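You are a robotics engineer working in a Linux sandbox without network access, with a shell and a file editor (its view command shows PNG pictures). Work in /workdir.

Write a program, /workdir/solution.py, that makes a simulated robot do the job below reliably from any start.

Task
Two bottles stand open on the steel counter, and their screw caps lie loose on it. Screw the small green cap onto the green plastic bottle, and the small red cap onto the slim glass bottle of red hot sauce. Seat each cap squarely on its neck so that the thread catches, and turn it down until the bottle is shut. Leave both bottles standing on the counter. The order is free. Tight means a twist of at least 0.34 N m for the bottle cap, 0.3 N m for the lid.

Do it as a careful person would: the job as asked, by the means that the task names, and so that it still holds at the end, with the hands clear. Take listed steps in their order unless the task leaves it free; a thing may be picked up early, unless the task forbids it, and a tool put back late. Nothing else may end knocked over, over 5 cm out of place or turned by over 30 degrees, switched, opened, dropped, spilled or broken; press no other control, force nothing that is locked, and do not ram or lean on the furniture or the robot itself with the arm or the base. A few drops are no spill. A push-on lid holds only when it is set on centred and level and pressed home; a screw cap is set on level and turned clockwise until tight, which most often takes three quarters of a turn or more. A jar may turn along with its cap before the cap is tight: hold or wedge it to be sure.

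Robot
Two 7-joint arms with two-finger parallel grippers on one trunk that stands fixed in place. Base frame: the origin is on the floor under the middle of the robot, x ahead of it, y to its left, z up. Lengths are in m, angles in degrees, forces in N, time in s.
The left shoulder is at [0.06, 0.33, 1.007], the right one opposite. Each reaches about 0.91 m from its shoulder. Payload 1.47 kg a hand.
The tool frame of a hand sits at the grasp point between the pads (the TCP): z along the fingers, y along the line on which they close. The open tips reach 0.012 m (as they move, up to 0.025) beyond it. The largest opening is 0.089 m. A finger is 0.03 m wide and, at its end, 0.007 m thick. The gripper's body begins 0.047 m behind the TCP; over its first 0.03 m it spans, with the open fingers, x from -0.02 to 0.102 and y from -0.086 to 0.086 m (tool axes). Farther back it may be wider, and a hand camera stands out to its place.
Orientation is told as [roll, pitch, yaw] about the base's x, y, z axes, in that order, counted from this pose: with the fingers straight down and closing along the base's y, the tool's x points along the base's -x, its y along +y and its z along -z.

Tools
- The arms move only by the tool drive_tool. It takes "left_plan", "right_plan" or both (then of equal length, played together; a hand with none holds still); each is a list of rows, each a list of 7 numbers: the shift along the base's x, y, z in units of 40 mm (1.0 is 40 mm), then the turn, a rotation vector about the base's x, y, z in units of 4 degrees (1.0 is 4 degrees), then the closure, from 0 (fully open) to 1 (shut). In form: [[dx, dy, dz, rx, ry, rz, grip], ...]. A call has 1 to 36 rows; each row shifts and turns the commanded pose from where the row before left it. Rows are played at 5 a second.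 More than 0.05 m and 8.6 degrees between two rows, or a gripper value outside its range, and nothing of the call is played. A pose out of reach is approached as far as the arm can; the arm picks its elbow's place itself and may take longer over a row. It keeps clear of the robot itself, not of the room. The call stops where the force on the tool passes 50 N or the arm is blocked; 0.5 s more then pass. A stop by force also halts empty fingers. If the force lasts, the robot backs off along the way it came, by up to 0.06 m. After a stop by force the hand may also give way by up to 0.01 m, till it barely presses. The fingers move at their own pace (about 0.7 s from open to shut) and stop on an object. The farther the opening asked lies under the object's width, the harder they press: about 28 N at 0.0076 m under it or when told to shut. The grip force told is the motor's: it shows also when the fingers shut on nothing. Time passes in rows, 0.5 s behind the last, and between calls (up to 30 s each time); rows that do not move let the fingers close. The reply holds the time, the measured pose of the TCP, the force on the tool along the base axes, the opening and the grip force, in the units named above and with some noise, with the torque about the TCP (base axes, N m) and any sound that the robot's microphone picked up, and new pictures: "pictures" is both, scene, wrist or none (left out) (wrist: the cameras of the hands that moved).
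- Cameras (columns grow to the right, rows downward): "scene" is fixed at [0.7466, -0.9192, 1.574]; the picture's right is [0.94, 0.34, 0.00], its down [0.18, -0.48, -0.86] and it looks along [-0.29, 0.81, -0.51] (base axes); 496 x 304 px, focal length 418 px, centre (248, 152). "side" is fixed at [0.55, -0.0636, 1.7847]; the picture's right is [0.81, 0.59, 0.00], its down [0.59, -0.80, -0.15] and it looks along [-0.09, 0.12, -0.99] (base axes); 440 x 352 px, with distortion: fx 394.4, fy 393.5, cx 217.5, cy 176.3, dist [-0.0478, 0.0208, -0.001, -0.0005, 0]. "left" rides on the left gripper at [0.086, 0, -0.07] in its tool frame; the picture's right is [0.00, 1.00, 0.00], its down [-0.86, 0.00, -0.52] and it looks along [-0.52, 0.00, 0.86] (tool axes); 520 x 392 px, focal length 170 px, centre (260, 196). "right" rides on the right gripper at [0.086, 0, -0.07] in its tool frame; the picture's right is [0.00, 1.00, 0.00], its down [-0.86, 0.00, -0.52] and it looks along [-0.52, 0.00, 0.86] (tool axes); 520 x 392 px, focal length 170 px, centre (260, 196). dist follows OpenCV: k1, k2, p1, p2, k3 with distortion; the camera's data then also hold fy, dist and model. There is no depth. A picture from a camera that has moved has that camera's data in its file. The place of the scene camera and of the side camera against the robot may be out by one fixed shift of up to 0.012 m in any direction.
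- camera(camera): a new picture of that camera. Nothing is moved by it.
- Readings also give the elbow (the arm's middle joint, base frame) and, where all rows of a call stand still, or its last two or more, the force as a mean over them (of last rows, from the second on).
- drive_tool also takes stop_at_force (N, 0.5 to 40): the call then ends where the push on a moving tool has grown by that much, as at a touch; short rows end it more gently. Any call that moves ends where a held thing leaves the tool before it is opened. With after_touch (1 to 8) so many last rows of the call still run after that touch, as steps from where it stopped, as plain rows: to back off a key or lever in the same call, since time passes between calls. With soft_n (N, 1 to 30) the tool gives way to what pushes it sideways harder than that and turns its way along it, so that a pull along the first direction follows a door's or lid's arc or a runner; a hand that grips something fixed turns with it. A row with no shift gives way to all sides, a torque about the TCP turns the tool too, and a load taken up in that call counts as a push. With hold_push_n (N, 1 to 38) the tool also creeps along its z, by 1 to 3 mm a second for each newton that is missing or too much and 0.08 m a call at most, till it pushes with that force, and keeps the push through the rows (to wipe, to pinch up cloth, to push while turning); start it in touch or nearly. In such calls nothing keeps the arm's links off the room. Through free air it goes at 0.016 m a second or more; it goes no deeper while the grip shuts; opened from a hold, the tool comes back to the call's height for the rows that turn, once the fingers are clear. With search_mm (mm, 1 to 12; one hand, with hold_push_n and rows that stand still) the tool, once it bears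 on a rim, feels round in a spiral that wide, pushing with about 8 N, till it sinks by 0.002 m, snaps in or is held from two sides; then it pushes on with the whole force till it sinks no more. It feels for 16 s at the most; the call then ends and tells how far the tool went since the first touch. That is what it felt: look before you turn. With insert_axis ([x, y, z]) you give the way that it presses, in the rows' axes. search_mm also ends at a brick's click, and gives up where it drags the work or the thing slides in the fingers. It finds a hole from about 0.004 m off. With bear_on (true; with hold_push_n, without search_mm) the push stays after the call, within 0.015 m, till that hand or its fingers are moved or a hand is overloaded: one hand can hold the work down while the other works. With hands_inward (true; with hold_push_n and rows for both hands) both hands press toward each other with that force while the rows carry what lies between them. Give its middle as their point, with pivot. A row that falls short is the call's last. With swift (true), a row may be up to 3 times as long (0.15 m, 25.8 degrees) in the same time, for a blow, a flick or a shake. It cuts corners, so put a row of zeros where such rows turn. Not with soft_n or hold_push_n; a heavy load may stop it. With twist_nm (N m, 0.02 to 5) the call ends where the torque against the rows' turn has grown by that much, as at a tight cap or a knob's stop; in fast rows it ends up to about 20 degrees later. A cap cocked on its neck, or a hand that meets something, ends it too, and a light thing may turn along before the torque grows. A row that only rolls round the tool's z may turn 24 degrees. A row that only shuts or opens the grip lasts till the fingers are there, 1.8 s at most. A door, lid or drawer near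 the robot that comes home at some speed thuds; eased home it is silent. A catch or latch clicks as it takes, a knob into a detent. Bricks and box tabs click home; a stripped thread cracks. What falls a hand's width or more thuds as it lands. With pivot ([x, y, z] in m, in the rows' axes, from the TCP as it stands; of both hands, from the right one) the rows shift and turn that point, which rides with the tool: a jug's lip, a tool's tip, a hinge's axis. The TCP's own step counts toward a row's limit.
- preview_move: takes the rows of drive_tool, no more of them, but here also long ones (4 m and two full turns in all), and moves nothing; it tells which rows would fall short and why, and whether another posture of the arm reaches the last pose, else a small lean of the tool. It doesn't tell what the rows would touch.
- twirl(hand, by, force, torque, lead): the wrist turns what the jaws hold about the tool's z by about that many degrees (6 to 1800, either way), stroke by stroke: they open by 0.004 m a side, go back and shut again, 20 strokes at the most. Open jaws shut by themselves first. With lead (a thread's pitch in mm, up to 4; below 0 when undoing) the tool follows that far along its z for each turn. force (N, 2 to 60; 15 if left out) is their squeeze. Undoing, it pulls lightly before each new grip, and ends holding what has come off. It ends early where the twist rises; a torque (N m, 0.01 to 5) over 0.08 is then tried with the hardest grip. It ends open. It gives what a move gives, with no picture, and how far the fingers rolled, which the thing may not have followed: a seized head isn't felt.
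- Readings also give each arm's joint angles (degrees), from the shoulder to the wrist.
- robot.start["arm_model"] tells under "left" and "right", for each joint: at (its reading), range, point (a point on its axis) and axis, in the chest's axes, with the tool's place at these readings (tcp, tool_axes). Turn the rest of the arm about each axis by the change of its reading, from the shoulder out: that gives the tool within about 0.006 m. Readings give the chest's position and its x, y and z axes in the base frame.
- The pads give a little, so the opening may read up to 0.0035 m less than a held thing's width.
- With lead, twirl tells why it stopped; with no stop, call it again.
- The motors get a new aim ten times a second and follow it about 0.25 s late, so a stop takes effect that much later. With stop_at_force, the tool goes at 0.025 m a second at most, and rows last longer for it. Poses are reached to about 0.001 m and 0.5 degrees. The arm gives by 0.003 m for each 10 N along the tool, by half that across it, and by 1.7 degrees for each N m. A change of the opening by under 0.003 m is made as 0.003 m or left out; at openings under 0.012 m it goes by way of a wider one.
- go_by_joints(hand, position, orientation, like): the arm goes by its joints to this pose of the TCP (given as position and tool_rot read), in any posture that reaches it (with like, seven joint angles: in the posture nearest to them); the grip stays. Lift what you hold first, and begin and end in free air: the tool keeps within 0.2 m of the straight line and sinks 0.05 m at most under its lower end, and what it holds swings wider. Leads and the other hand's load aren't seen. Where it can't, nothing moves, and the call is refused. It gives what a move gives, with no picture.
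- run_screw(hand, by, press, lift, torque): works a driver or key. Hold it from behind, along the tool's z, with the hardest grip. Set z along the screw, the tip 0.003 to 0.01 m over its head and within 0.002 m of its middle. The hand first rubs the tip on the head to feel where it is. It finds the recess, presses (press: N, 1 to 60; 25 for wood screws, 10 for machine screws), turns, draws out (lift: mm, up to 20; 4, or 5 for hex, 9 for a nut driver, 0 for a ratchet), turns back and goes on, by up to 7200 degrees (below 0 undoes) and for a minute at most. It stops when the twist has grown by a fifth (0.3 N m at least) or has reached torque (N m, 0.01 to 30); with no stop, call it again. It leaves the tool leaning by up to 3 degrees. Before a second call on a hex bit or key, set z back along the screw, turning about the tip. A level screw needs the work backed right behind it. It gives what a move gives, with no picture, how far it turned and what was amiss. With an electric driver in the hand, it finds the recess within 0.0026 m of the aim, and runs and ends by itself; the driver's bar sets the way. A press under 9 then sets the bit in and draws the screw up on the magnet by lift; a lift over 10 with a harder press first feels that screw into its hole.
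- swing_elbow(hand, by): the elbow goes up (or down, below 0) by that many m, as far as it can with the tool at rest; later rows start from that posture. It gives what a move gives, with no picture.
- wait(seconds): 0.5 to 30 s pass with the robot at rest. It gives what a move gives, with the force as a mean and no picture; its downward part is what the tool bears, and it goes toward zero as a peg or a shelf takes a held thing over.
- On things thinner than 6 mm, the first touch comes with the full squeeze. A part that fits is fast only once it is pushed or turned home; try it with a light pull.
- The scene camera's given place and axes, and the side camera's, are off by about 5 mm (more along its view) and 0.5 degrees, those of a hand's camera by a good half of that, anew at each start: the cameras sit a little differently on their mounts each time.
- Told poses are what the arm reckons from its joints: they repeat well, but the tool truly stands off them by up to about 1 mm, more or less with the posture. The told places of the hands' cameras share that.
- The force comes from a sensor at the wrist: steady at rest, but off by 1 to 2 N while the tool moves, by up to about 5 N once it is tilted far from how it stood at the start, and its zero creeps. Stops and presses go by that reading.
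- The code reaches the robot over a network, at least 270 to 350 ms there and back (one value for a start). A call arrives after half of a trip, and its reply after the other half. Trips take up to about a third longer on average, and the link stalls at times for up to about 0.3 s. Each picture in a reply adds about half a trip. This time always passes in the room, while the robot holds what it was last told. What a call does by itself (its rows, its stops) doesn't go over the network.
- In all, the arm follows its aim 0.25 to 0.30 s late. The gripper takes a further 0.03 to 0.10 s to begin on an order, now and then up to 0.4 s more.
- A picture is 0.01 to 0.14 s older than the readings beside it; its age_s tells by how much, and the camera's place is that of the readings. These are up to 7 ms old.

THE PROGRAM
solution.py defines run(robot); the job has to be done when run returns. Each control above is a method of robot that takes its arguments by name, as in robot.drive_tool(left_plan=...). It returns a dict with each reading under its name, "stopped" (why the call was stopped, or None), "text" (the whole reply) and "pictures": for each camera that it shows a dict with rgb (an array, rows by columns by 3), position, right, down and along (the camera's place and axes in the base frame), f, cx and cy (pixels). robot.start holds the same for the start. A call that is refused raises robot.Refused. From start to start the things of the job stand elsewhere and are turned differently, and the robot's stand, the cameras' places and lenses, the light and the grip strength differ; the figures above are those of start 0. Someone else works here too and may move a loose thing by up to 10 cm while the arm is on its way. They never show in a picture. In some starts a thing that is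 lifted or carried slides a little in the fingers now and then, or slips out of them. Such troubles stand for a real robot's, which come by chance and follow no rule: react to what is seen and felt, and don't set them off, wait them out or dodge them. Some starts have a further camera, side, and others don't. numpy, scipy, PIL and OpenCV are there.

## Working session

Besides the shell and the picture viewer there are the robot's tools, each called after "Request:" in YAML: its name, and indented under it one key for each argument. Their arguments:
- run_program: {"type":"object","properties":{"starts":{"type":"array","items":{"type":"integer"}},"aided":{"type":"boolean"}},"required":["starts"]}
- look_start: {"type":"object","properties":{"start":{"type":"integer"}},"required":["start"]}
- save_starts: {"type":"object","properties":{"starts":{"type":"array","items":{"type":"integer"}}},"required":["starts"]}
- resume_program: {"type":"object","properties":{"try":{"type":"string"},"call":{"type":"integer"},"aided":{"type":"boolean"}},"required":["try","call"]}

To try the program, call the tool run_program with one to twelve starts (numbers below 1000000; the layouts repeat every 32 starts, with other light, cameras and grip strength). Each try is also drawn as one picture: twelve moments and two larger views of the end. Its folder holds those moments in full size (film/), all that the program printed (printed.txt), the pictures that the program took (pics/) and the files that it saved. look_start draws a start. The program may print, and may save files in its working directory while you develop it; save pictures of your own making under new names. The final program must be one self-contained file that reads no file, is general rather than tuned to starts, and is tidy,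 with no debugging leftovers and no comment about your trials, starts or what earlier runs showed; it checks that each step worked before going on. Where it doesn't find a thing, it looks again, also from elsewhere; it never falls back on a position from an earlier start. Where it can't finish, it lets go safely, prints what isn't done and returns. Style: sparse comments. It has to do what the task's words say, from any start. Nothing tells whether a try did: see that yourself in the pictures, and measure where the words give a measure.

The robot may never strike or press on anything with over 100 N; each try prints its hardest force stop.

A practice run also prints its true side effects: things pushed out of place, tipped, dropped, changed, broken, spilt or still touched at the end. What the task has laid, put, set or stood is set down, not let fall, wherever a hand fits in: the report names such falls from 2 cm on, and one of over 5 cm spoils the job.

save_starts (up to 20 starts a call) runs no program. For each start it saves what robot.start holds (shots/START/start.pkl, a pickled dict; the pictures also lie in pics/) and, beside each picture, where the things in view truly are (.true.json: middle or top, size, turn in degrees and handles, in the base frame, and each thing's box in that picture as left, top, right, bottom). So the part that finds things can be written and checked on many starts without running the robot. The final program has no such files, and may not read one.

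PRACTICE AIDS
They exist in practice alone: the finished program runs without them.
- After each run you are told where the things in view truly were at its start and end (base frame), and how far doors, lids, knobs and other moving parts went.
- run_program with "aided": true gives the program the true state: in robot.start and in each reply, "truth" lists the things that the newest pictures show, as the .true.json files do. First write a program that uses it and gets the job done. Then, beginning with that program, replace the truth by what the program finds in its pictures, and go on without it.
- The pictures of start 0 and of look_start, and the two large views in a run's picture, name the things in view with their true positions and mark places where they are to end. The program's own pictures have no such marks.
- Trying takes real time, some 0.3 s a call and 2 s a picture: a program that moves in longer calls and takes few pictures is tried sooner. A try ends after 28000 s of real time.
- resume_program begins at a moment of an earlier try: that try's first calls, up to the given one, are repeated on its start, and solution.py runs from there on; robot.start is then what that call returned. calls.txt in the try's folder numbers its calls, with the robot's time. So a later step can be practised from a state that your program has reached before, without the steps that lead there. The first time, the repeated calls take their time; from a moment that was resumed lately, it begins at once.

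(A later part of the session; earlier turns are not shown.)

View /workdir/v/a.png

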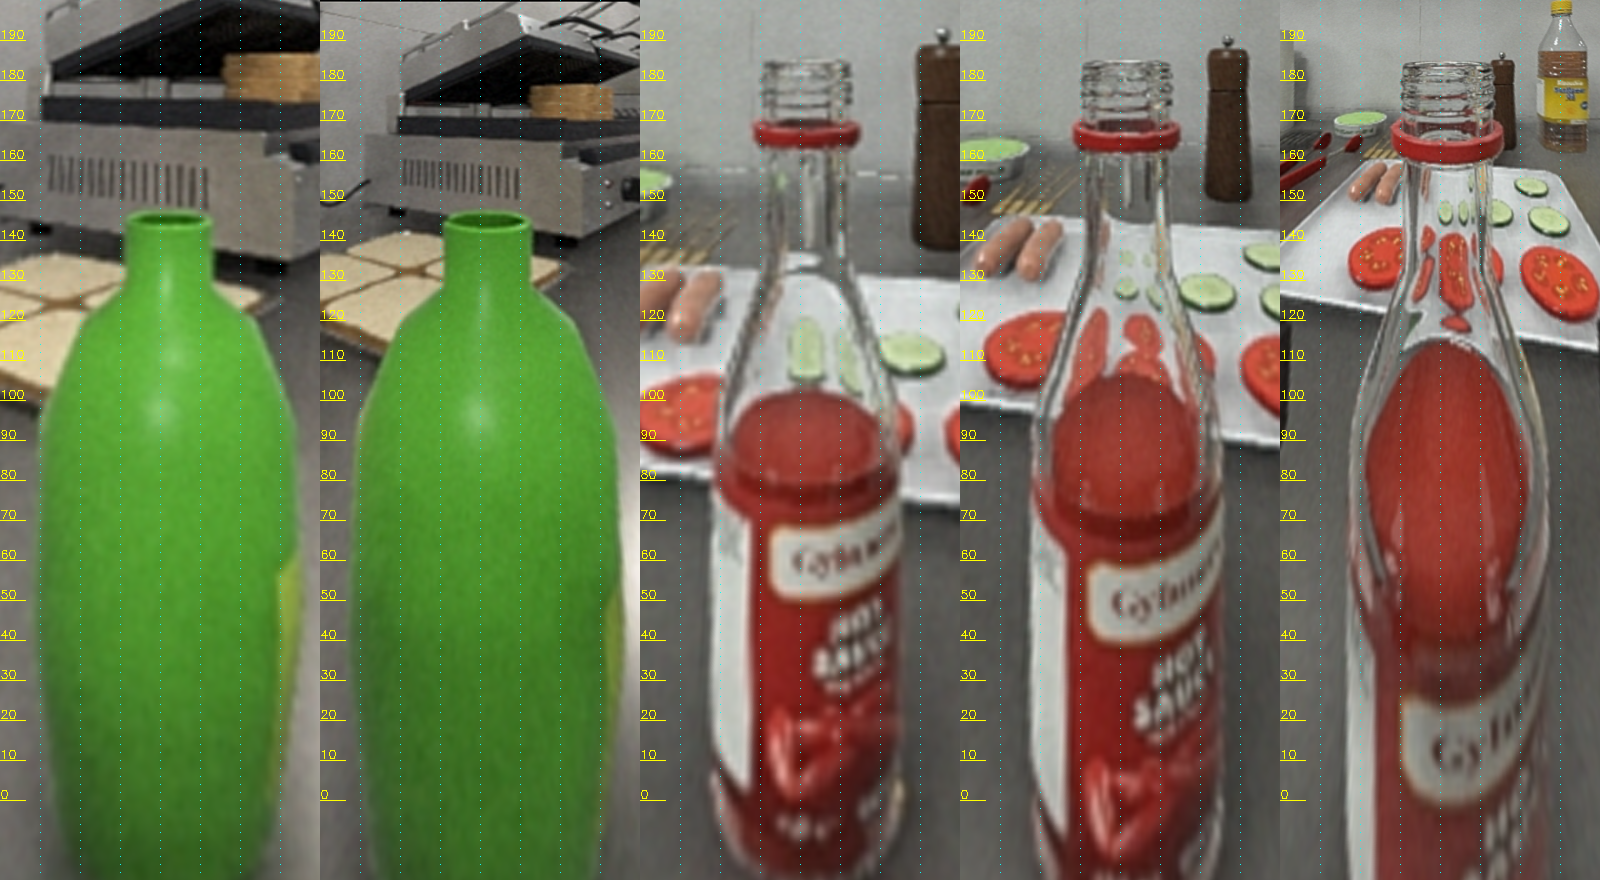

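```bash
cd /workdir; mkdir -p src
cat > src/1_base.py <<'E'
"""Screws the green cap onto the lime bottle and the red cap onto the hot sauce bottle.

One hand holds a bottle from the side and watches its neck, while the other
takes the cap from above, seats it and turns it tight.
"""
import warnings
from dataclasses import dataclass
from functools import lru_cache
from itertools import product

import cv2
import numpy as np
from scipy.ndimage import map_coordinates
from scipy.optimize import minimize
from scipy.spatial.transform import Rotation

UP = np.array([0.0, 0.0, 1.0])
DOWN = np.diag([-1.0, 1.0, -1.0])
OTHER = {"left": "right", "right": "left"}
SIDE = {"left": 1, "right": -1}
OPEN = 0.089
PICK_OPENING = 0.046


class Trouble(Exception):
    """A step did not work; the job starts over from a fresh look."""


@dataclass(frozen=True)
class Thing:
    """A round thing, given by (height, radius) pairs from its foot up."""
    name: str
    colour: str
    profile: tuple

    @property
    def height(self):
        return self.profile[-1][0]

    @property
    def radius(self):
        return max(r for _, r in self.profile)

    def balls(self, foot):
        """Spheres (centre, radius) that cover the thing."""
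        if self.height < 2 * self.radius:
            return np.array([np.r_[foot + 0.003 * UP, 0.019]])
        z = np.linspace(0.02, self.height - 0.01, 13)
        r = np.maximum(np.interp(z, *zip(*self.profile)) + 0.001, 0.017)
        return np.c_[foot + z[:, None] * UP, r]


@dataclass(frozen=True)
class Pair:
    bottle: Thing
    cap: Thing
    hold_height: float
    hold_dip: float
    seated: float  # how far the cap's edge lies under the rim before it is turned
    shut: float  # the same when it is tight
    tight: float


PAIRS = (
    Pair(Thing("green bottle", "green", ((0, 0.026), (0.01, 0.029), (0.03, 0.0315), (0.06, 0.0325), (0.08, 0.032),
                                         (0.093, 0.0305), (0.105, 0.027), (0.118, 0.0215), (0.128, 0.011),
                                         (0.143, 0.0107))),
         Thing("green cap", "green", ((0, 0.0146), (0.0162, 0.0146))),
         hold_height=0.074, hold_dip=5, seated=0.010, shut=0.013, tight=0.34),
    Pair(Thing("hot sauce bottle", "red", ((0, 0.023), (0.088, 0.023), (0.135, 0.0105), (0.183, 0.0115))),
         Thing("red cap", "red", ((0, 0.014), (0.0183, 0.014))),
         hold_height=0.089, hold_dip=3, seated=0.0115, shut=0.0143, tight=0.30),
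)


def rot_of(angles):
    return Rotation.from_euler("xyz", angles, degrees=True).as_matrix() @ DOWN


def angles_of(R):
    with warnings.catch_warnings():
        warnings.simplefilter("ignore")
        return Rotation.from_matrix(R @ DOWN.T).as_euler("xyz", degrees=True)


def top_rot(yaw, lean=0.0):
    """Fingers down; the hand leans toward its camera."""
    return rot_of([0, -lean, yaw])


def side_rot(yaw, dip):
    """Fingers level along yaw, with the camera on top."""
    return rot_of([0, 90 - dip, yaw + 180])


def tip_reach(width):
    """How far the finger tips stand out beyond the TCP."""
    return np.sqrt(0.055 ** 2 - (width / 2 - 0.009) ** 2) - 0.030


def pick_point(foot, R):
    """The TCP at which the fingers stand on the counter round a cap."""
    tips = foot + 0.015 * abs(R[2, 0]) * UP - 0.005 * (R[:, 2] / -R[2, 2] + UP)
    return tips - tip_reach(PICK_OPENING) * R[:, 2]


class Arm:
    """Kinematics of one arm, for many postures at once."""

    def __init__(self, start, hand):
        model = start["arm_model"][hand]
        chest, origin = np.array(start["chest axes"], float).T, np.array(start["chest position"], float)
        axes = np.array(model["axis"]) @ chest.T
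        self.side = SIDE[hand]
        self.zero = np.radians(model["at"])
        self.low, self.high = np.radians(model["range"]).T
        self.points = np.array(model["point"]) @ chest.T + origin
        self.axes = axes / np.linalg.norm(axes, axis=1)[:, None]
        self.cross = np.array([np.cross(np.eye(3), a) for a in self.axes])
        self.tcp = chest @ model["tcp"] + origin
        self.R = Rotation.from_matrix(chest @ np.array(model["tool_axes"]).T).as_matrix()

    def forward(self, q):
        """TCP, tool axes, joint points and joint axes."""
        d = (q - self.zero)[..., None, None]
        turns = np.eye(3) + np.sin(d) * self.cross + (1 - np.cos(d)) * (self.cross @ self.cross)
        R, t, points, axes = np.eye(3) + 0 * turns[..., 0, :, :], 0.0, [], []
        for i in range(7):
            points.append(R @ self.points[i] + t)
            axes.append(R @ self.axes[i])
            R = R @ turns[..., i, :, :]
            t = points[i] - R @ self.points[i]
        return R @ self.tcp + t, R @ self.R, np.stack(points, -2), np.stack(axes, -2)

    def inverse(self, p, R, q, rounds=12):
        """Postures near q with the same elbow swing; NaN where the pose is out of reach."""
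        q = np.array(q, float)
        lost = np.isnan(q).any(-1)
        q[lost] = self.zero
        for _ in range(rounds):
            at, rot, points, axes = self.forward(q)
            miss = np.concatenate([p - at, 0.3 * Rotation.from_matrix(R @ rot.swapaxes(-1, -2)).as_rotvec()], -1)
            off = np.linalg.norm(miss, axis=-1)
            if off.max() < 2e-4:
                break
            J = np.concatenate([np.cross(axes, at[..., None, :] - points), 0.3 * axes], -1)
            J[..., 2, :] = 0
            step = (J @ np.linalg.solve(J.swapaxes(-1, -2) @ J + 2e-4 * np.eye(6), miss[..., None]))[..., 0]
            q += step / np.maximum(1, np.abs(step).max(-1, keepdims=True) / 0.4)
        q[lost | (off > 1e-3)] = np.nan
        return q

    def posture(self, p, R, swing=0.0):
        """Elbow-up postures for the given poses."""
        level = R[..., 2, 2] > -0.5
        wrist = p - 0.25 * R[..., 2] - self.points[0]
        bearing = -self.side * np.degrees(np.arctan2(wrist[..., 1], wrist[..., 0]))
        seed = np.stack(np.broadcast_arrays(bearing - 0.85 * swing, 20, swing, 110, 180 * level, 65, 180 * level), -1)
        q = self.inverse(p, R, np.radians(seed), rounds=30)
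        return (q + np.pi) % (2 * np.pi) - np.pi

    def slack(self, q):
        """Degrees to the nearest joint limit, stretched elbow or straight wrist."""
        room = np.minimum(q - self.low, self.high - q).min(-1)
        room = np.minimum(room, np.minimum(q[..., 3] - np.radians(46), q[..., 5] - np.radians(10)))
        return np.nan_to_num(np.degrees(room), nan=-99.0)


@lru_cache(maxsize=None)
def hand_shape(width):
    """Boxes that cover the gripper in the tool frame, and points along their edges."""
    y, tip = width / 2, tip_reach(width)
    boxes = [((-0.027, -0.047, -0.075), (0.027, 0.047, -0.047)), ((-0.038, -0.052, -0.15), (0.038, 0.052, -0.075)),
             ((-0.06, -0.022, -0.125), (-0.035, 0.022, -0.078)), ((0.07, -0.016, -0.098), (0.11, 0.016, -0.061)),
             ((0.035, -0.006, -0.125), (0.085, 0.006, -0.09))]
    finger = [(y, y + 0.011, tip - 0.035, tip), (y, y + 0.024, tip - 0.05, tip - 0.035),
              (y, y + 0.034, tip - 0.066, tip - 0.05), (0.0, 0.066 + 0.45 * y, -0.1, tip - 0.066)]
    for inner, outer, back, front in finger:
        boxes += [((-0.016, inner, back), (0.016, outer, front)), ((-0.016, -outer, back), (0.016, -inner, front))]
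    points = [p for low, high in boxes
              for p in product(*(np.linspace(a, b, int((b - a) / 0.025) + 2) for a, b in zip(low, high)))]
    return np.array(boxes), np.array(points)


class Body:
    """The room that an arm and its hand take up in one posture."""

    def __init__(self, arm, q, width):
        self.p, self.R, at, axes = arm.forward(q)
        self.boxes, points = hand_shape(round(width, 3))
        self.points = points @ self.R.T + self.p
        forearm = at[5] + axes[4] * ((at[3] - at[5]) @ axes[4])
        housing = at[5] + 0.06 * arm.side * axes[5]
        heel = at[6] - 0.11 * self.R[:, 2]
        links = [(at[1], at[3], 0.09), (at[3], forearm, 0.08), (forearm, at[5], 0.06),
                 ((forearm + at[5]) / 2, housing, 0.055), (housing, at[5], 0.055), (at[5], heel, 0.05),
                 (heel, at[6], 0.046)]
        self.balls = np.vstack([np.c_[np.linspace(a, b, int(np.linalg.norm(b - a) / 0.04) + 2), np.full(
            int(np.linalg.norm(b - a) / 0.04) + 2, r)] for a, b, r in links])

    def hand_gap(self, balls):
        local = (balls[:, :3] - self.p) @ self.R
        beyond = np.maximum(self.boxes[:, None, 0] - local, local - self.boxes[:, None, 1])
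        return (np.linalg.norm(np.maximum(beyond, 0), axis=-1) - balls[:, 3]).min()

    def link_gap(self, balls):
        apart = np.linalg.norm(self.balls[:, None, :3] - balls[:, :3], axis=-1)
        return (apart - self.balls[:, 3:] - balls[:, 3]).min()

    def gap(self, balls):
        return min(self.hand_gap(balls), self.link_gap(balls)) if len(balls) else np.inf

    def gap_to(self, other):
        """Distance to the other arm, less an allowance for the elbows' drift."""
        gap = min(self.gap(other.balls), other.hand_gap(self.balls)) - 0.015
        if np.linalg.norm(self.p - other.p) < 0.35:
            gap = min(gap, self.hand_gap(np.c_[other.points, np.zeros(len(other.points))]))
        return gap

    def lowest(self):
        return min(self.points[:, 2].min(), (self.balls[:, 2] - self.balls[:, 3]).min())
E
cat > src/2_plan.py <<'E'


BACK = 0.09  # a side grip begins this far behind the bottle
DEEP = 0.003  # the bottle's axis lies this far beyond the TCP
HOVER = 0.016  # height of a carried cap over the rim
CLEAR = 0.008


@dataclass
class Hold:
    """How a bottle is held, and how the other hand comes over its neck."""
    hand: str
    yaw: float
    R: np.ndarray
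    cost: float
    path: list  # postures from above the bottle down to the grip
    shift: np.ndarray = None
    body: Body = None
    seat: np.ndarray = None  # posture of the other hand over the neck
    seat_yaw: float = 0.0
    cap_ready: bool = False


@dataclass
class Pick:
    hand: str
    yaw: float
    lean: float
    cost: float
    above: np.ndarray  # postures high above the cap and round it
    down: np.ndarray


class Planner:
    """Chooses grips and ways that keep clear of the things and of the other arm."""

    def __init__(self, start):
        self.arms = {hand: Arm(start, hand) for hand in OTHER}
        self.parks = {hand: arm.posture(np.array([0.30, 0.60 * arm.side, 1.15]), top_rot(-60 * arm.side))
                      for hand, arm in self.arms.items()}
        self.at = {}
        self.counter = None
        self.free = None

    def obstacles(self, *but):
        return np.vstack([np.empty((0, 4))] + [t.balls(foot) for t, foot in self.at.items() if t not in but])

    def parked(self, hand):
        return Body(self.arms[hand], self.parks[hand], OPEN)

    def clearance(self, hand, postures, width, balls, other):
        bodies = [Body(self.arms[hand], q, width) for q in postures]
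        return min(min(b.gap(balls), b.gap_to(other)) for b in bodies)

    def swing_is_clear(self, hand, a, b, width, other):
        way = np.linspace(a, b, int(np.abs(b - a).max() / 0.2) + 5)
        lowest = min(Body(self.arms[hand], q, width).lowest() for q in way)
        return lowest > self.counter + 0.1 and self.clearance(hand, way, width, self.obstacles(), other) > 0.02

    def spots(self, origin, reach):
        """Places in the stretch of counter that the things span, nearest first."""
        steps = np.arange(-reach, reach + 0.01, 0.02)
        spots = origin + np.array([(x, y, 0) for x in steps for y in steps])
        inside = ((spots[:, :2] > self.free[0]) & (spots[:, :2] < self.free[1])).all(1)
        far = np.linalg.norm(spots - origin, axis=1)
        return [spots[i] for i in np.argsort(far) if inside[i] and 0.01 < far[i] <= reach]

    @staticmethod
    def grip_point(pair, foot, R):
        ahead = R[:, 2] * (1, 1, 0)
        return foot + pair.hold_height * UP - DEEP * ahead

    def side_grips(self, hand, pair):
        """The best posture for each direction from which the hand can take the bottle."""
        arm, foot = self.arms[hand], self.at[pair.bottle]
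        yaws, swings = np.array(list(product(range(-75, 76, 5), range(-45, 46, 15))), float).T
        R = np.array([side_rot(yaw, pair.hold_dip) for yaw in yaws])
        grip = np.array([self.grip_point(pair, foot, r) for r in R])
        path = [arm.posture(grip, R, swings)]
        for back, up in ((BACK / 2, 0), (BACK, 0), (BACK, 0.06), (BACK, 0.12), (BACK, 0.27 - pair.hold_height)):
            path.append(arm.inverse(grip - back * R[:, :, 2] + up * UP, R, path[-1]))
        path = np.array(path[::-1])
        slack = arm.slack(path).min(0)
        costs = 0.04 * np.maximum(0, 22 - slack) + 0.003 * np.abs(swings) + 0.003 * np.abs(yaws)
        costs[slack < 6] = np.inf
        balls, other, holds = self.obstacles(pair.bottle, pair.cap), self.parked(OTHER[hand]), []
        for yaw in np.unique(yaws):
            i = np.argmin(np.where(yaws == yaw, costs, np.inf))
            if yaws[i] != yaw or np.isinf(costs[i]):
                continue
            gap = self.clearance(hand, path[:, i], OPEN, balls, other)
            if gap > CLEAR and Body(arm, path[-1, i], OPEN).lowest() > self.counter + CLEAR:
                holds.append(Hold(hand, yaw, R[i], costs[i] + 40 * max(0, 0.035 - gap), list(path[:, i])))
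        return holds

    def hover_point(self, pair, foot):
        return foot + (pair.bottle.height + HOVER + tip_reach(2 * pair.cap.radius)) * UP

    def complete(self, pair, hold, shift):
        """The hold with the bottle moved by shift, if the other hand can then work on the neck."""
        arm, hand = self.arms[hold.hand], OTHER[hold.hand]
        foot, width = self.at[pair.bottle], 2 * pair.bottle.radius
        balls = self.obstacles(pair.bottle, pair.cap)
        way = [hold.path[-1]]
        for part in (0.33, 0.67, 1) if shift.any() else ():
            way.append(arm.inverse(self.grip_point(pair, foot + part * shift, hold.R), hold.R, way[-1]))
            load = pair.bottle.balls(foot + part * shift)
            apart = np.linalg.norm(load[:, None, :3] - balls[:, :3], axis=-1) - load[:, 3:] - balls[:, 3]
            if arm.slack(way[-1]) < 6 or apart.min(initial=1) < 0.015:
                return None
        if self.clearance(hold.hand, way, width, balls, self.parked(hand)) < CLEAR:
            return None
        body, top = Body(arm, way[-1], width), self.arms[hand]
        for yaw in (hold.yaw + 180, hold.yaw):
            seat = top.posture(self.hover_point(pair, foot + shift), top_rot(yaw))
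            if top.slack(seat) < 6 or abs(seat[6]) > np.radians(130):
                continue
            low = top.inverse(self.hover_point(pair, foot + shift) - (HOVER + pair.shut) * UP, top_rot(yaw), seat)
            sweep = [np.r_[low[:6], roll] for roll in np.radians(range(0, 360, 30))]
            if self.clearance(hand, sweep, PICK_OPENING, balls, body) > 0.004:
                cost = hold.cost + shift.any() * (0.5 + 8 * np.linalg.norm(shift))
                return Hold(hold.hand, hold.yaw, hold.R, cost, hold.path[:-1] + way, shift, body, seat, yaw)
        return None

    def picks(self, hand, foot, balls, other, leans=(0,)):
        """Ways to stand round a cap from above, best first."""
        arm = self.arms[hand]
        yaws, leans = np.array(list(product(range(-180, 180, 15), leans)), float).T
        R = np.array([top_rot(yaw, lean) for yaw, lean in zip(yaws, leans)])
        point = np.array([pick_point(foot, r) for r in R])
        path = [arm.posture(point, R)]
        for up in (0.05, 0.11, 0.17, 0.23):
            path.append(arm.inverse(point + up * UP, R, path[-1]))
        path = np.array(path)
        found = []
        for i in np.flatnonzero((arm.slack(path).min(0) > 3) & (np.abs(path[0, :, 6]) < np.radians(155))):
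            gap = self.clearance(hand, path[:1, i], PICK_OPENING, balls, other)
            if gap > CLEAR:
                gap = min(gap, self.clearance(hand, path[1:, i], PICK_OPENING, balls, other))
            if gap > CLEAR:
                cost = 40 * max(0, 0.03 - gap) + 0.02 * leans[i]
                found.append(Pick(hand, yaws[i], leans[i], cost, path[-1, i], path[0, i]))
        return sorted(found, key=lambda pick: pick.cost)

    def carry_height(self, pick, goal, heights, balls, other):
        """The lowest rise from which the cap can be carried straight to the posture goal."""
        arm = self.arms[pick.hand]
        start, R = arm.forward(pick.down)[:2]
        end = arm.forward(goal)[0]
        spin = arm.side * (goal[6] - goal[0] - pick.down[6] + pick.down[0]) if not pick.lean else 0.0
        parts = np.linspace(0, 1, int(np.linalg.norm(end - start) / 0.03 + abs(spin) / 0.4) + 3)[:, None]
        turned = Rotation.from_rotvec(parts * spin * UP).as_matrix() @ R
        for height in heights:
            line = (start + parts * (end - start)) * (1, 1, 0) + height * UP
            way = arm.inverse(line, turned, pick.down + parts * (goal - pick.down))
            if arm.slack(way).min() > 2 and self.clearance(pick.hand, way, 0.029, balls, other) > CLEAR:
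                return height, np.degrees(spin)
        return None

    def fetch(self, pair, hold, foot, bottle):
        """A pick, a height and a turn that bring a cap at foot over the held bottle."""
        hand = OTHER[hold.hand]
        balls = np.vstack([self.obstacles(pair.bottle, pair.cap), pair.bottle.balls(bottle)])
        picks = self.picks(hand, foot, balls, hold.body)
        heights = self.hover_point(pair, bottle)[2] + np.array([0, 0.02, 0.045, 0.07])
        for pick in sorted(picks, key=lambda p: p.cost + 0.15 * abs(p.down[6] - hold.seat[6]))[:8]:
            carry = self.carry_height(pick, hold.seat, heights, balls, hold.body)
            if carry:
                return (pick, *carry)
        return None

    def cap_suits(self, pair, hold, foot):
        """Whether a cap at foot is out of the holder's way, and the other hand can take it."""
        ball, bottle = pair.cap.balls(foot), self.at[pair.bottle]
        if min(Body(self.arms[hold.hand], q, OPEN).gap(ball) for q in hold.path[2:]) < CLEAR:
            return False
        if min(np.linalg.norm(bottle + part * hold.shift - foot) for part in (0.33, 0.67, 1)) < 0.065:
            return False
        return self.fetch(pair, hold, foot, bottle + hold.shift) is not None

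    def holds(self, pair):
        """Ways to hold the bottle while it is capped, best first."""
        foot, options = self.at[pair.bottle], []
        for hand in OTHER:
            top = self.arms[OTHER[hand]]
            places = np.array([foot] + self.spots(foot, 0.18))
            upright = np.broadcast_to(top_rot(180), (len(places), 3, 3))
            elbows = top.posture(self.hover_point(pair, places), upright)[:, 3]
            shifts = (places - foot)[np.nan_to_num(elbows) > np.radians(54)]
            far = np.linalg.norm(self.at[pair.cap] - top.points[0]) > 0.68
            for hold, shift in product(self.side_grips(hand, pair), shifts[:4].tolist() + shifts[4::5].tolist()):
                shift = np.array(shift)
                options.append((hold.cost + shift.any() * (0.5 + 8 * np.linalg.norm(shift)) + 1.5 * far, hold, shift))
        found, tried = [], {}
        for bound, hold, shift in sorted(options, key=lambda option: option[0]):
            if len(found) >= 24 or (found and bound >= min(h.cost for h in found)):
                break
            key = (hold.hand, hold.yaw)
            if key not in tried:
                tried[key] = self.swing_is_clear(hold.hand, self.parks[hold.hand], hold.path[0], OPEN,
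                                                 self.parked(OTHER[hold.hand]))
            hold = self.complete(pair, hold, shift) if tried[key] else None
            if hold:
                hold.cap_ready = self.cap_suits(pair, hold, self.at[pair.cap])
                hold.cost += 1.5 * (not hold.cap_ready)
                found.append(hold)
        return sorted(found, key=lambda h: h.cost)

    def relocation(self, pair, hold):
        """A pick, a height and a place that put the cap where the hold needs it."""
        foot, balls = self.at[pair.cap], self.obstacles(pair.cap)
        picks = [pick for hand in OTHER
                 for pick in self.picks(hand, foot, balls, self.parked(OTHER[hand]), (0, 14, 24))[:4]]
        keep_off = [p for t, p in self.at.items() if t != pair.cap] + [self.at[pair.bottle] + hold.shift]
        spots = [s for s in self.spots(foot, 0.4) if min(np.linalg.norm(s - p) for p in keep_off) > 0.12]
        reach = self.arms[OTHER[hold.hand]].points[0]
        for spot in [s for s in spots if np.linalg.norm(s - reach) < 0.66][:90:3]:
            if not picks or not self.cap_suits(pair, hold, spot):
                continue
            for rises in ((0.006,), (0.17, 0.21)):
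                for pick in sorted(picks, key=lambda p: p.cost):
                    arm, R, other = self.arms[pick.hand], top_rot(pick.yaw, pick.lean), self.parked(OTHER[pick.hand])
                    point = pick_point(spot, R)
                    way = np.array([arm.inverse(point + up * UP, R, pick.down) for up in (0, 0.07, 0.15, 0.23)])
                    if arm.slack(way).min() < 3 or self.clearance(pick.hand, way, PICK_OPENING, balls, other) < CLEAR:
                        continue
                    carry = self.carry_height(pick, way[0], point[2] + np.array(rises), balls, other)
                    if carry:
                        return pick, carry[0], spot
        return None
E
cat > tplan.py <<'E'
import pickle, json, glob, time, sys
exec(open('src/1_base.py').read()+open('src/2_plan.py').read())
np.set_printoptions(precision=3,suppress=True,linewidth=200)
NM={'lime juice bottle':PAIRS[0].bottle,'bottle cap':PAIRS[0].cap,'hot sauce bottle':PAIRS[1].bottle,'lid':PAIRS[1].cap}
def load(i):
    s=pickle.load(open(f'shots/{i}/start.pkl','rb')); at={}
    for f in glob.glob(f'shots/{i}/pics/*.true.json'):
        for t in json.load(open(f))['things']:
            if t['name'] in NM: at[NM[t['name']]]=np.r_[t['centre'][:2],0.8]
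    if PAIRS[0].cap not in at: at[PAIRS[0].cap]=at[PAIRS[1].cap]-(0,0.46,0)
    return s,at
if __name__=='__main__':
  rng=np.random.default_rng(int(sys.argv[3]) if len(sys.argv)>3 else 0)
  for i in range(int(sys.argv[1]),int(sys.argv[2])):
    s,at=load(i)
    if len(sys.argv)>3:
        while True:
            t=list(at)[rng.integers(4)]; a=rng.uniform(0,6.28); p=at[t]+rng.uniform(0.04,0.1)*np.array([np.cos(a),np.sin(a),0])
            x0=at[PAIRS[1].cap][0]
            if x0-0.08<p[0]<x0+0.13 and all(np.linalg.norm(p-v)>t.radius+k.radius+0.015 for k,v in at.items() if k!=t): at[t]=p; break
    P=Planner(s); P.at=at; P.counter=0.8; xy=np.array(list(at.values()))[:,:2]; P.free=(xy.min(0)-(0.005,0.05),xy.max(0)+(0.005,0.05))
    for pair in PAIRS:
        t=time.time(); H=P.holds(pair); msg=''
        if H:
            h=H[0]; msg=f'{h.hand} yaw {h.yaw} shift {h.shift[:2]} cost {h.cost:.2f} q {np.degrees(h.path[5]).round().astype(int)} seat {h.seat_yaw-h.yaw}'
            if not h.cap_ready:
                r=P.relocation(pair,h); msg+=' RELOC '+(f'{r[0].hand} lean {r[0].lean} h {r[1]:.2f} by {(r[2]-at[pair.cap])[:2]}' if r else 'NONE!!!')
            else:
                f=P.fetch(pair,h,at[pair.cap],at[pair.bottle]+h.shift); msg+=f' pick c{f[0].cost:.1f} h {f[1]:.3f} spin {f[2]:.0f}'
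        print(i,pair.cap.colour[0],len(H),msg or 'NO PLAN!!! '+str({k.name:v[:2] for k,v in at.items()}),f'{time.time()-t:.1f}s',flush=True)
E
export OMP_NUM_THREADS=1; python3 tplan.py 0 4
```

```text
0 g 0 NO PLAN!!! {'green bottle': array([ 0.559, -0.075]), 'hot sauce bottle': array([0.599, 0.156]), 'red cap': array([0.53, 0.23]), 'green cap': array([ 0.53, -0.23])} 9.4s
0 r 24 right yaw 0.0 shift [0. 0.] cost 1.50 q [  56   46    0   93 -115   66  144] seat 180.0 RELOC NONE!!! 1.2s
1 g 0 NO PLAN!!! {'green bottle': array([0.559, 0.019]), 'hot sauce bottle': array([0.477, 0.135]), 'red cap': array([0.53, 0.23]), 'green cap': array([ 0.53, -0.23])} 5.4s
1 r 1 right yaw 0.0 shift [0. 0.] cost 0.00 q [  68   35    0  113 -107   76  149] seat 180.0 pick c0.6 h 1.024 spin -30 0.3s
2 g 0 NO PLAN!!! {'green bottle': array([ 0.5  , -0.106]), 'hot sauce bottle': array([0.472, 0.166]), 'red cap': array([0.53, 0.23]), 'green cap': array([ 0.53, -0.23])} 6.0s
2 r 11 right yaw 5.0 shift [-0.   -0.02] cost 0.69 q [  69   36    0  110 -111   73  149] seat 180.0 pick c0.7 h 1.024 spin -10 0.7s
3 g 0 NO PLAN!!! {'green bottle': array([ 0.561, -0.007]), 'hot sauce bottle': array([ 0.401, -0.089]), 'red cap': array([0.48, 0.23]), 'green cap': array([ 0.48, -0.23])} 6.4s
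3 r 1 right yaw -40.0 shift [0. 0.] cost 0.20 q [ 85  27 -15 128 -67  91 154] seat 180.0 pick c0.0 h 1.024 spin -40 0.4s
```

```bash
cd /workdir && ls -la . src runs | head -80 && cat src/1_base.py
```

```text
.:
total 92
drwxr-xr-x  8 agent agent 4096 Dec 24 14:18 .
drwxr-xr-x 22 root  root  4096 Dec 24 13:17 ..
-rw-r--r--  1 agent agent  753 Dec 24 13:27 crop.py
-rw-r--r--  1 agent agent 2214 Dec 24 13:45 e1.py
-rw-r--r--  1 agent agent 1199 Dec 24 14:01 e2.py
-rw-r--r--  1 agent agent 3141 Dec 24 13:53 exp_lib.py
-rw-r--r--  1 agent agent 1029 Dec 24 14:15 geo.py
-rw-r--r--  1 agent agent 2339 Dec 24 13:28 kin.py
-rw-r--r--  1 agent agent  606 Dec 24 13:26 mont.py
-rw-r--r--  1 agent agent 1898 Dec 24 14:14 ov.py
drwxr-xr-x  2 agent agent 4096 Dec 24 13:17 pics
-rw-r--r--  1 agent agent 1486 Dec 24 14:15 prof.py
drwxr-xr-x 11 agent agent 4096 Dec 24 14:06 runs
drwxr-xr-x 34 agent agent 4096 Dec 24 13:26 shots
-rw-r--r--  1 agent agent 6679 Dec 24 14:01 solution.py
drwxr-xr-x  2 agent agent 4096 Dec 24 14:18 src
drwxr-xr-x  3 agent agent 4096 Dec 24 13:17 start0
-rw-r--r--  1 agent agent  668 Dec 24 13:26 summ.py
-rw-r--r--  1 agent agent 1017 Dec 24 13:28 t1.py
-rw-r--r--  1 agent agent 1985 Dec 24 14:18 tplan.py
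drwxr-xr-x  2 agent agent 4096 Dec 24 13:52 v

runs:
total 44
drwxr-xr-x 11 agent agent 4096 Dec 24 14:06 .
drwxr-xr-x  8 agent agent 4096 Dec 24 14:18 ..
drwxr-xr-x  4 agent agent 4096 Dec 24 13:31 003_start0
drwxr-xr-x  4 agent agent 4096 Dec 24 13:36 004_start0
drwxr-xr-x  4 agent agent 4096 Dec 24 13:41 005_start0
drwxr-xr-x  4 agent agent 4096 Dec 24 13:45 006_start0
drwxr-xr-x  4 agent agent 4096 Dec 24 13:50 007_start0
drwxr-xr-x  4 agent agent 4096 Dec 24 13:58 008_start0
drwxr-xr-x  4 agent agent 4096 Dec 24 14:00 009_start0
drwxr-xr-x  4 agent agent 4096 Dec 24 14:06 010_start0
drwxr-xr-x  4 agent agent 4096 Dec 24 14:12 011_start0

src:
total 32
drwxr-xr-x 2 agent agent  4096 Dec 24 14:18 .
drwxr-xr-x 8 agent agent  4096 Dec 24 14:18 ..
-rw-r--r-- 1 agent agent  9302 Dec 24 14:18 1_base.py
-rw-r--r-- 1 agent agent 12240 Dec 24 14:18 2_plan.py
"""Screws the green cap onto the lime bottle and the red cap onto the hot sauce bottle.

One hand holds a bottle from the side and watches its neck, while the other
takes the cap from above, seats it and turns it tight.
"""
import warnings
from dataclasses import dataclass
from functools import lru_cache
from itertools import product

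import cv2
import numpy as np
from scipy.ndimage import map_coordinates
from scipy.optimize import minimize
from scipy.spatial.transform import Rotation

UP = np.array([0.0, 0.0, 1.0])
DOWN = np.diag([-1.0, 1.0, -1.0])
OTHER = {"left": "right", "right": "left"}
SIDE = {"left": 1, "right": -1}
OPEN = 0.089
PICK_OPENING = 0.046


class Trouble(Exception):
    """A step did not work; the job starts over from a fresh look."""


@dataclass(frozen=True)
class Thing:
    """A round thing, given by (height, radius) pairs from its foot up."""
    name: str
    colour: str
    profile: tuple

    @property
    def height(self):
        return self.profile[-1][0]

    @property
    def radius(self):
        return max(r for _, r in self.profile)

    def balls(self, foot):
        """Spheres (centre, radius) that cover the thing."""
        if self.height < 2 * self.radius:
            return np.array([np.r_[foot + 0.003 * UP, 0.019]])
        z = np.linspace(0.02, self.height - 0.01, 13)
        r = np.maximum(np.interp(z, *zip(*self.profile)) + 0.001, 0.017)
        return np.c_[foot + z[:, None] * UP, r]


@dataclass(frozen=True)
class Pair:
    bottle: Thing
    cap: Thing
    hold_height: float
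    hold_dip: float
    seated: float  # how far the cap's edge lies under the rim before it is turned
    shut: float  # the same when it is tight
    tight: float


PAIRS = (
    Pair(Thing("green bottle", "green", ((0, 0.026), (0.01, 0.029), (0.03, 0.0315), (0.06, 0.0325), (0.08, 0.032),
                                         (0.093, 0.0305), (0.105, 0.027), (0.118, 0.0215), (0.128, 0.011),
                                         (0.143, 0.0107))),
         Thing("green cap", "green", ((0, 0.0146), (0.0162, 0.0146))),
         hold_height=0.074, hold_dip=5, seated=0.010, shut=0.013, tight=0.34),
    Pair(Thing("hot sauce bottle", "red", ((0, 0.023), (0.088, 0.023), (0.135, 0.0105), (0.183, 0.0115))),
         Thing("red cap", "red", ((0, 0.014), (0.0183, 0.014))),
         hold_height=0.089, hold_dip=3, seated=0.0115, shut=0.0143, tight=0.30),
)


def rot_of(angles):
    return Rotation.from_euler("xyz", angles, degrees=True).as_matrix() @ DOWN


def angles_of(R):
    with warnings.catch_warnings():
        warnings.simplefilter("ignore")
        return Rotation.from_matrix(R @ DOWN.T).as_euler("xyz", degrees=True)


def top_rot(yaw, lean=0.0):
    """Fingers down; the hand leans toward its camera."""
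    return rot_of([0, -lean, yaw])


def side_rot(yaw, dip):
    """Fingers level along yaw, with the camera on top."""
    return rot_of([0, 90 - dip, yaw + 180])


def tip_reach(width):
    """How far the finger tips stand out beyond the TCP."""
    return np.sqrt(0.055 ** 2 - (width / 2 - 0.009) ** 2) - 0.030


def pick_point(foot, R):
    """The TCP at which the fingers stand on the counter round a cap."""
    tips = foot + 0.015 * abs(R[2, 0]) * UP - 0.005 * (R[:, 2] / -R[2, 2] + UP)
    return tips - tip_reach(PICK_OPENING) * R[:, 2]


class Arm:
    """Kinematics of one arm, for many postures at once."""

    def __init__(self, start, hand):
        model = start["arm_model"][hand]
        chest, origin = np.array(start["chest axes"], float).T, np.array(start["chest position"], float)
        axes = np.array(model["axis"]) @ chest.T
        self.side = SIDE[hand]
        self.zero = np.radians(model["at"])
        self.low, self.high = np.radians(model["range"]).T
        self.points = np.array(model["point"]) @ chest.T + origin
        self.axes = axes / np.linalg.norm(axes, axis=1)[:, None]
        self.cross = np.array([np.cross(np.eye(3), a) for a in self.axes])
        self.tcp = chest @ model["tcp"] + origin
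        self.R = Rotation.from_matrix(chest @ np.array(model["tool_axes"]).T).as_matrix()

    def forward(self, q):
        """TCP, tool axes, joint points and joint axes."""
        d = (q - self.zero)[..., None, None]
        turns = np.eye(3) + np.sin(d) * self.cross + (1 - np.cos(d)) * (self.cross @ self.cross)
        R, t, points, axes = np.eye(3) + 0 * turns[..., 0, :, :], 0.0, [], []
        for i in range(7):
            points.append(R @ self.points[i] + t)
            axes.append(R @ self.axes[i])
            R = R @ turns[..., i, :, :]
            t = points[i] - R @ self.points[i]
        return R @ self.tcp + t, R @ self.R, np.stack(points, -2), np.stack(axes, -2)

    def inverse(self, p, R, q, rounds=12):
        """Postures near q with the same elbow swing; NaN where the pose is out of reach."""
        q = np.array(q, float)
        lost = np.isnan(q).any(-1)
        q[lost] = self.zero
        for _ in range(rounds):
            at, rot, points, axes = self.forward(q)
            miss = np.concatenate([p - at, 0.3 * Rotation.from_matrix(R @ rot.swapaxes(-1, -2)).as_rotvec()], -1)
            off = np.linalg.norm(miss, axis=-1)
            if off.max() < 2e-4:
                break
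            J = np.concatenate([np.cross(axes, at[..., None, :] - points), 0.3 * axes], -1)
            J[..., 2, :] = 0
            step = (J @ np.linalg.solve(J.swapaxes(-1, -2) @ J + 2e-4 * np.eye(6), miss[..., None]))[..., 0]
            q += step / np.maximum(1, np.abs(step).max(-1, keepdims=True) / 0.4)
        q[lost | (off > 1e-3)] = np.nan
        return q

    def posture(self, p, R, swing=0.0):
        """Elbow-up postures for the given poses."""
        level = R[..., 2, 2] > -0.5
        wrist = p - 0.25 * R[..., 2] - self.points[0]
        bearing = -self.side * np.degrees(np.arctan2(wrist[..., 1], wrist[..., 0]))
        seed = np.stack(np.broadcast_arrays(bearing - 0.85 * swing, 20, swing, 110, 180 * level, 65, 180 * level), -1)
        q = self.inverse(p, R, np.radians(seed), rounds=30)
        return (q + np.pi) % (2 * np.pi) - np.pi

    def slack(self, q):
        """Degrees to the nearest joint limit, stretched elbow or straight wrist."""
        room = np.minimum(q - self.low, self.high - q).min(-1)
        room = np.minimum(room, np.minimum(q[..., 3] - np.radians(46), q[..., 5] - np.radians(10)))
        return np.nan_to_num(np.degrees(room), nan=-99.0)


@lru_cache(maxsize=None)
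def hand_shape(width):
    """Boxes that cover the gripper in the tool frame, and points along their edges."""
    y, tip = width / 2, tip_reach(width)
    boxes = [((-0.027, -0.047, -0.075), (0.027, 0.047, -0.047)), ((-0.038, -0.052, -0.15), (0.038, 0.052, -0.075)),
             ((-0.06, -0.022, -0.125), (-0.035, 0.022, -0.078)), ((0.07, -0.016, -0.098), (0.11, 0.016, -0.061)),
             ((0.035, -0.006, -0.125), (0.085, 0.006, -0.09))]
    finger = [(y, y + 0.011, tip - 0.035, tip), (y, y + 0.024, tip - 0.05, tip - 0.035),
              (y, y + 0.034, tip - 0.066, tip - 0.05), (0.0, 0.066 + 0.45 * y, -0.1, tip - 0.066)]
    for inner, outer, back, front in finger:
        boxes += [((-0.016, inner, back), (0.016, outer, front)), ((-0.016, -outer, back), (0.016, -inner, front))]
    points = [p for low, high in boxes
              for p in product(*(np.linspace(a, b, int((b - a) / 0.025) + 2) for a, b in zip(low, high)))]
    return np.array(boxes), np.array(points)


class Body:
    """The room that an arm and its hand take up in one posture."""

    def __init__(self, arm, q, width):
        self.p, self.R, at, axes = arm.forward(q)
        self.boxes, points = hand_shape(round(width, 3))
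        self.points = points @ self.R.T + self.p
        forearm = at[5] + axes[4] * ((at[3] - at[5]) @ axes[4])
        housing = at[5] + 0.06 * arm.side * axes[5]
        heel = at[6] - 0.11 * self.R[:, 2]
        links = [(at[1], at[3], 0.09), (at[3], forearm, 0.08), (forearm, at[5], 0.06),
                 ((forearm + at[5]) / 2, housing, 0.055), (housing, at[5], 0.055), (at[5], heel, 0.05),
                 (heel, at[6], 0.046)]
        self.balls = np.vstack([np.c_[np.linspace(a, b, int(np.linalg.norm(b - a) / 0.04) + 2), np.full(
            int(np.linalg.norm(b - a) / 0.04) + 2, r)] for a, b, r in links])

    def hand_gap(self, balls):
        local = (balls[:, :3] - self.p) @ self.R
        beyond = np.maximum(self.boxes[:, None, 0] - local, local - self.boxes[:, None, 1])
        return (np.linalg.norm(np.maximum(beyond, 0), axis=-1) - balls[:, 3]).min()

    def link_gap(self, balls):
        apart = np.linalg.norm(self.balls[:, None, :3] - balls[:, :3], axis=-1)
        return (apart - self.balls[:, 3:] - balls[:, 3]).min()

    def gap(self, balls):
        return min(self.hand_gap(balls), self.link_gap(balls)) if len(balls) else np.inf

    def gap_to(self, other):
        """Distance to the other arm, less an allowance for the elbows' drift."""
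        gap = min(self.gap(other.balls), other.hand_gap(self.balls)) - 0.015
        if np.linalg.norm(self.p - other.p) < 0.35:
            gap = min(gap, self.hand_gap(np.c_[other.points, np.zeros(len(other.points))]))
        return gap

    def lowest(self):
        return min(self.points[:, 2].min(), (self.balls[:, 2] - self.balls[:, 3]).min())
```

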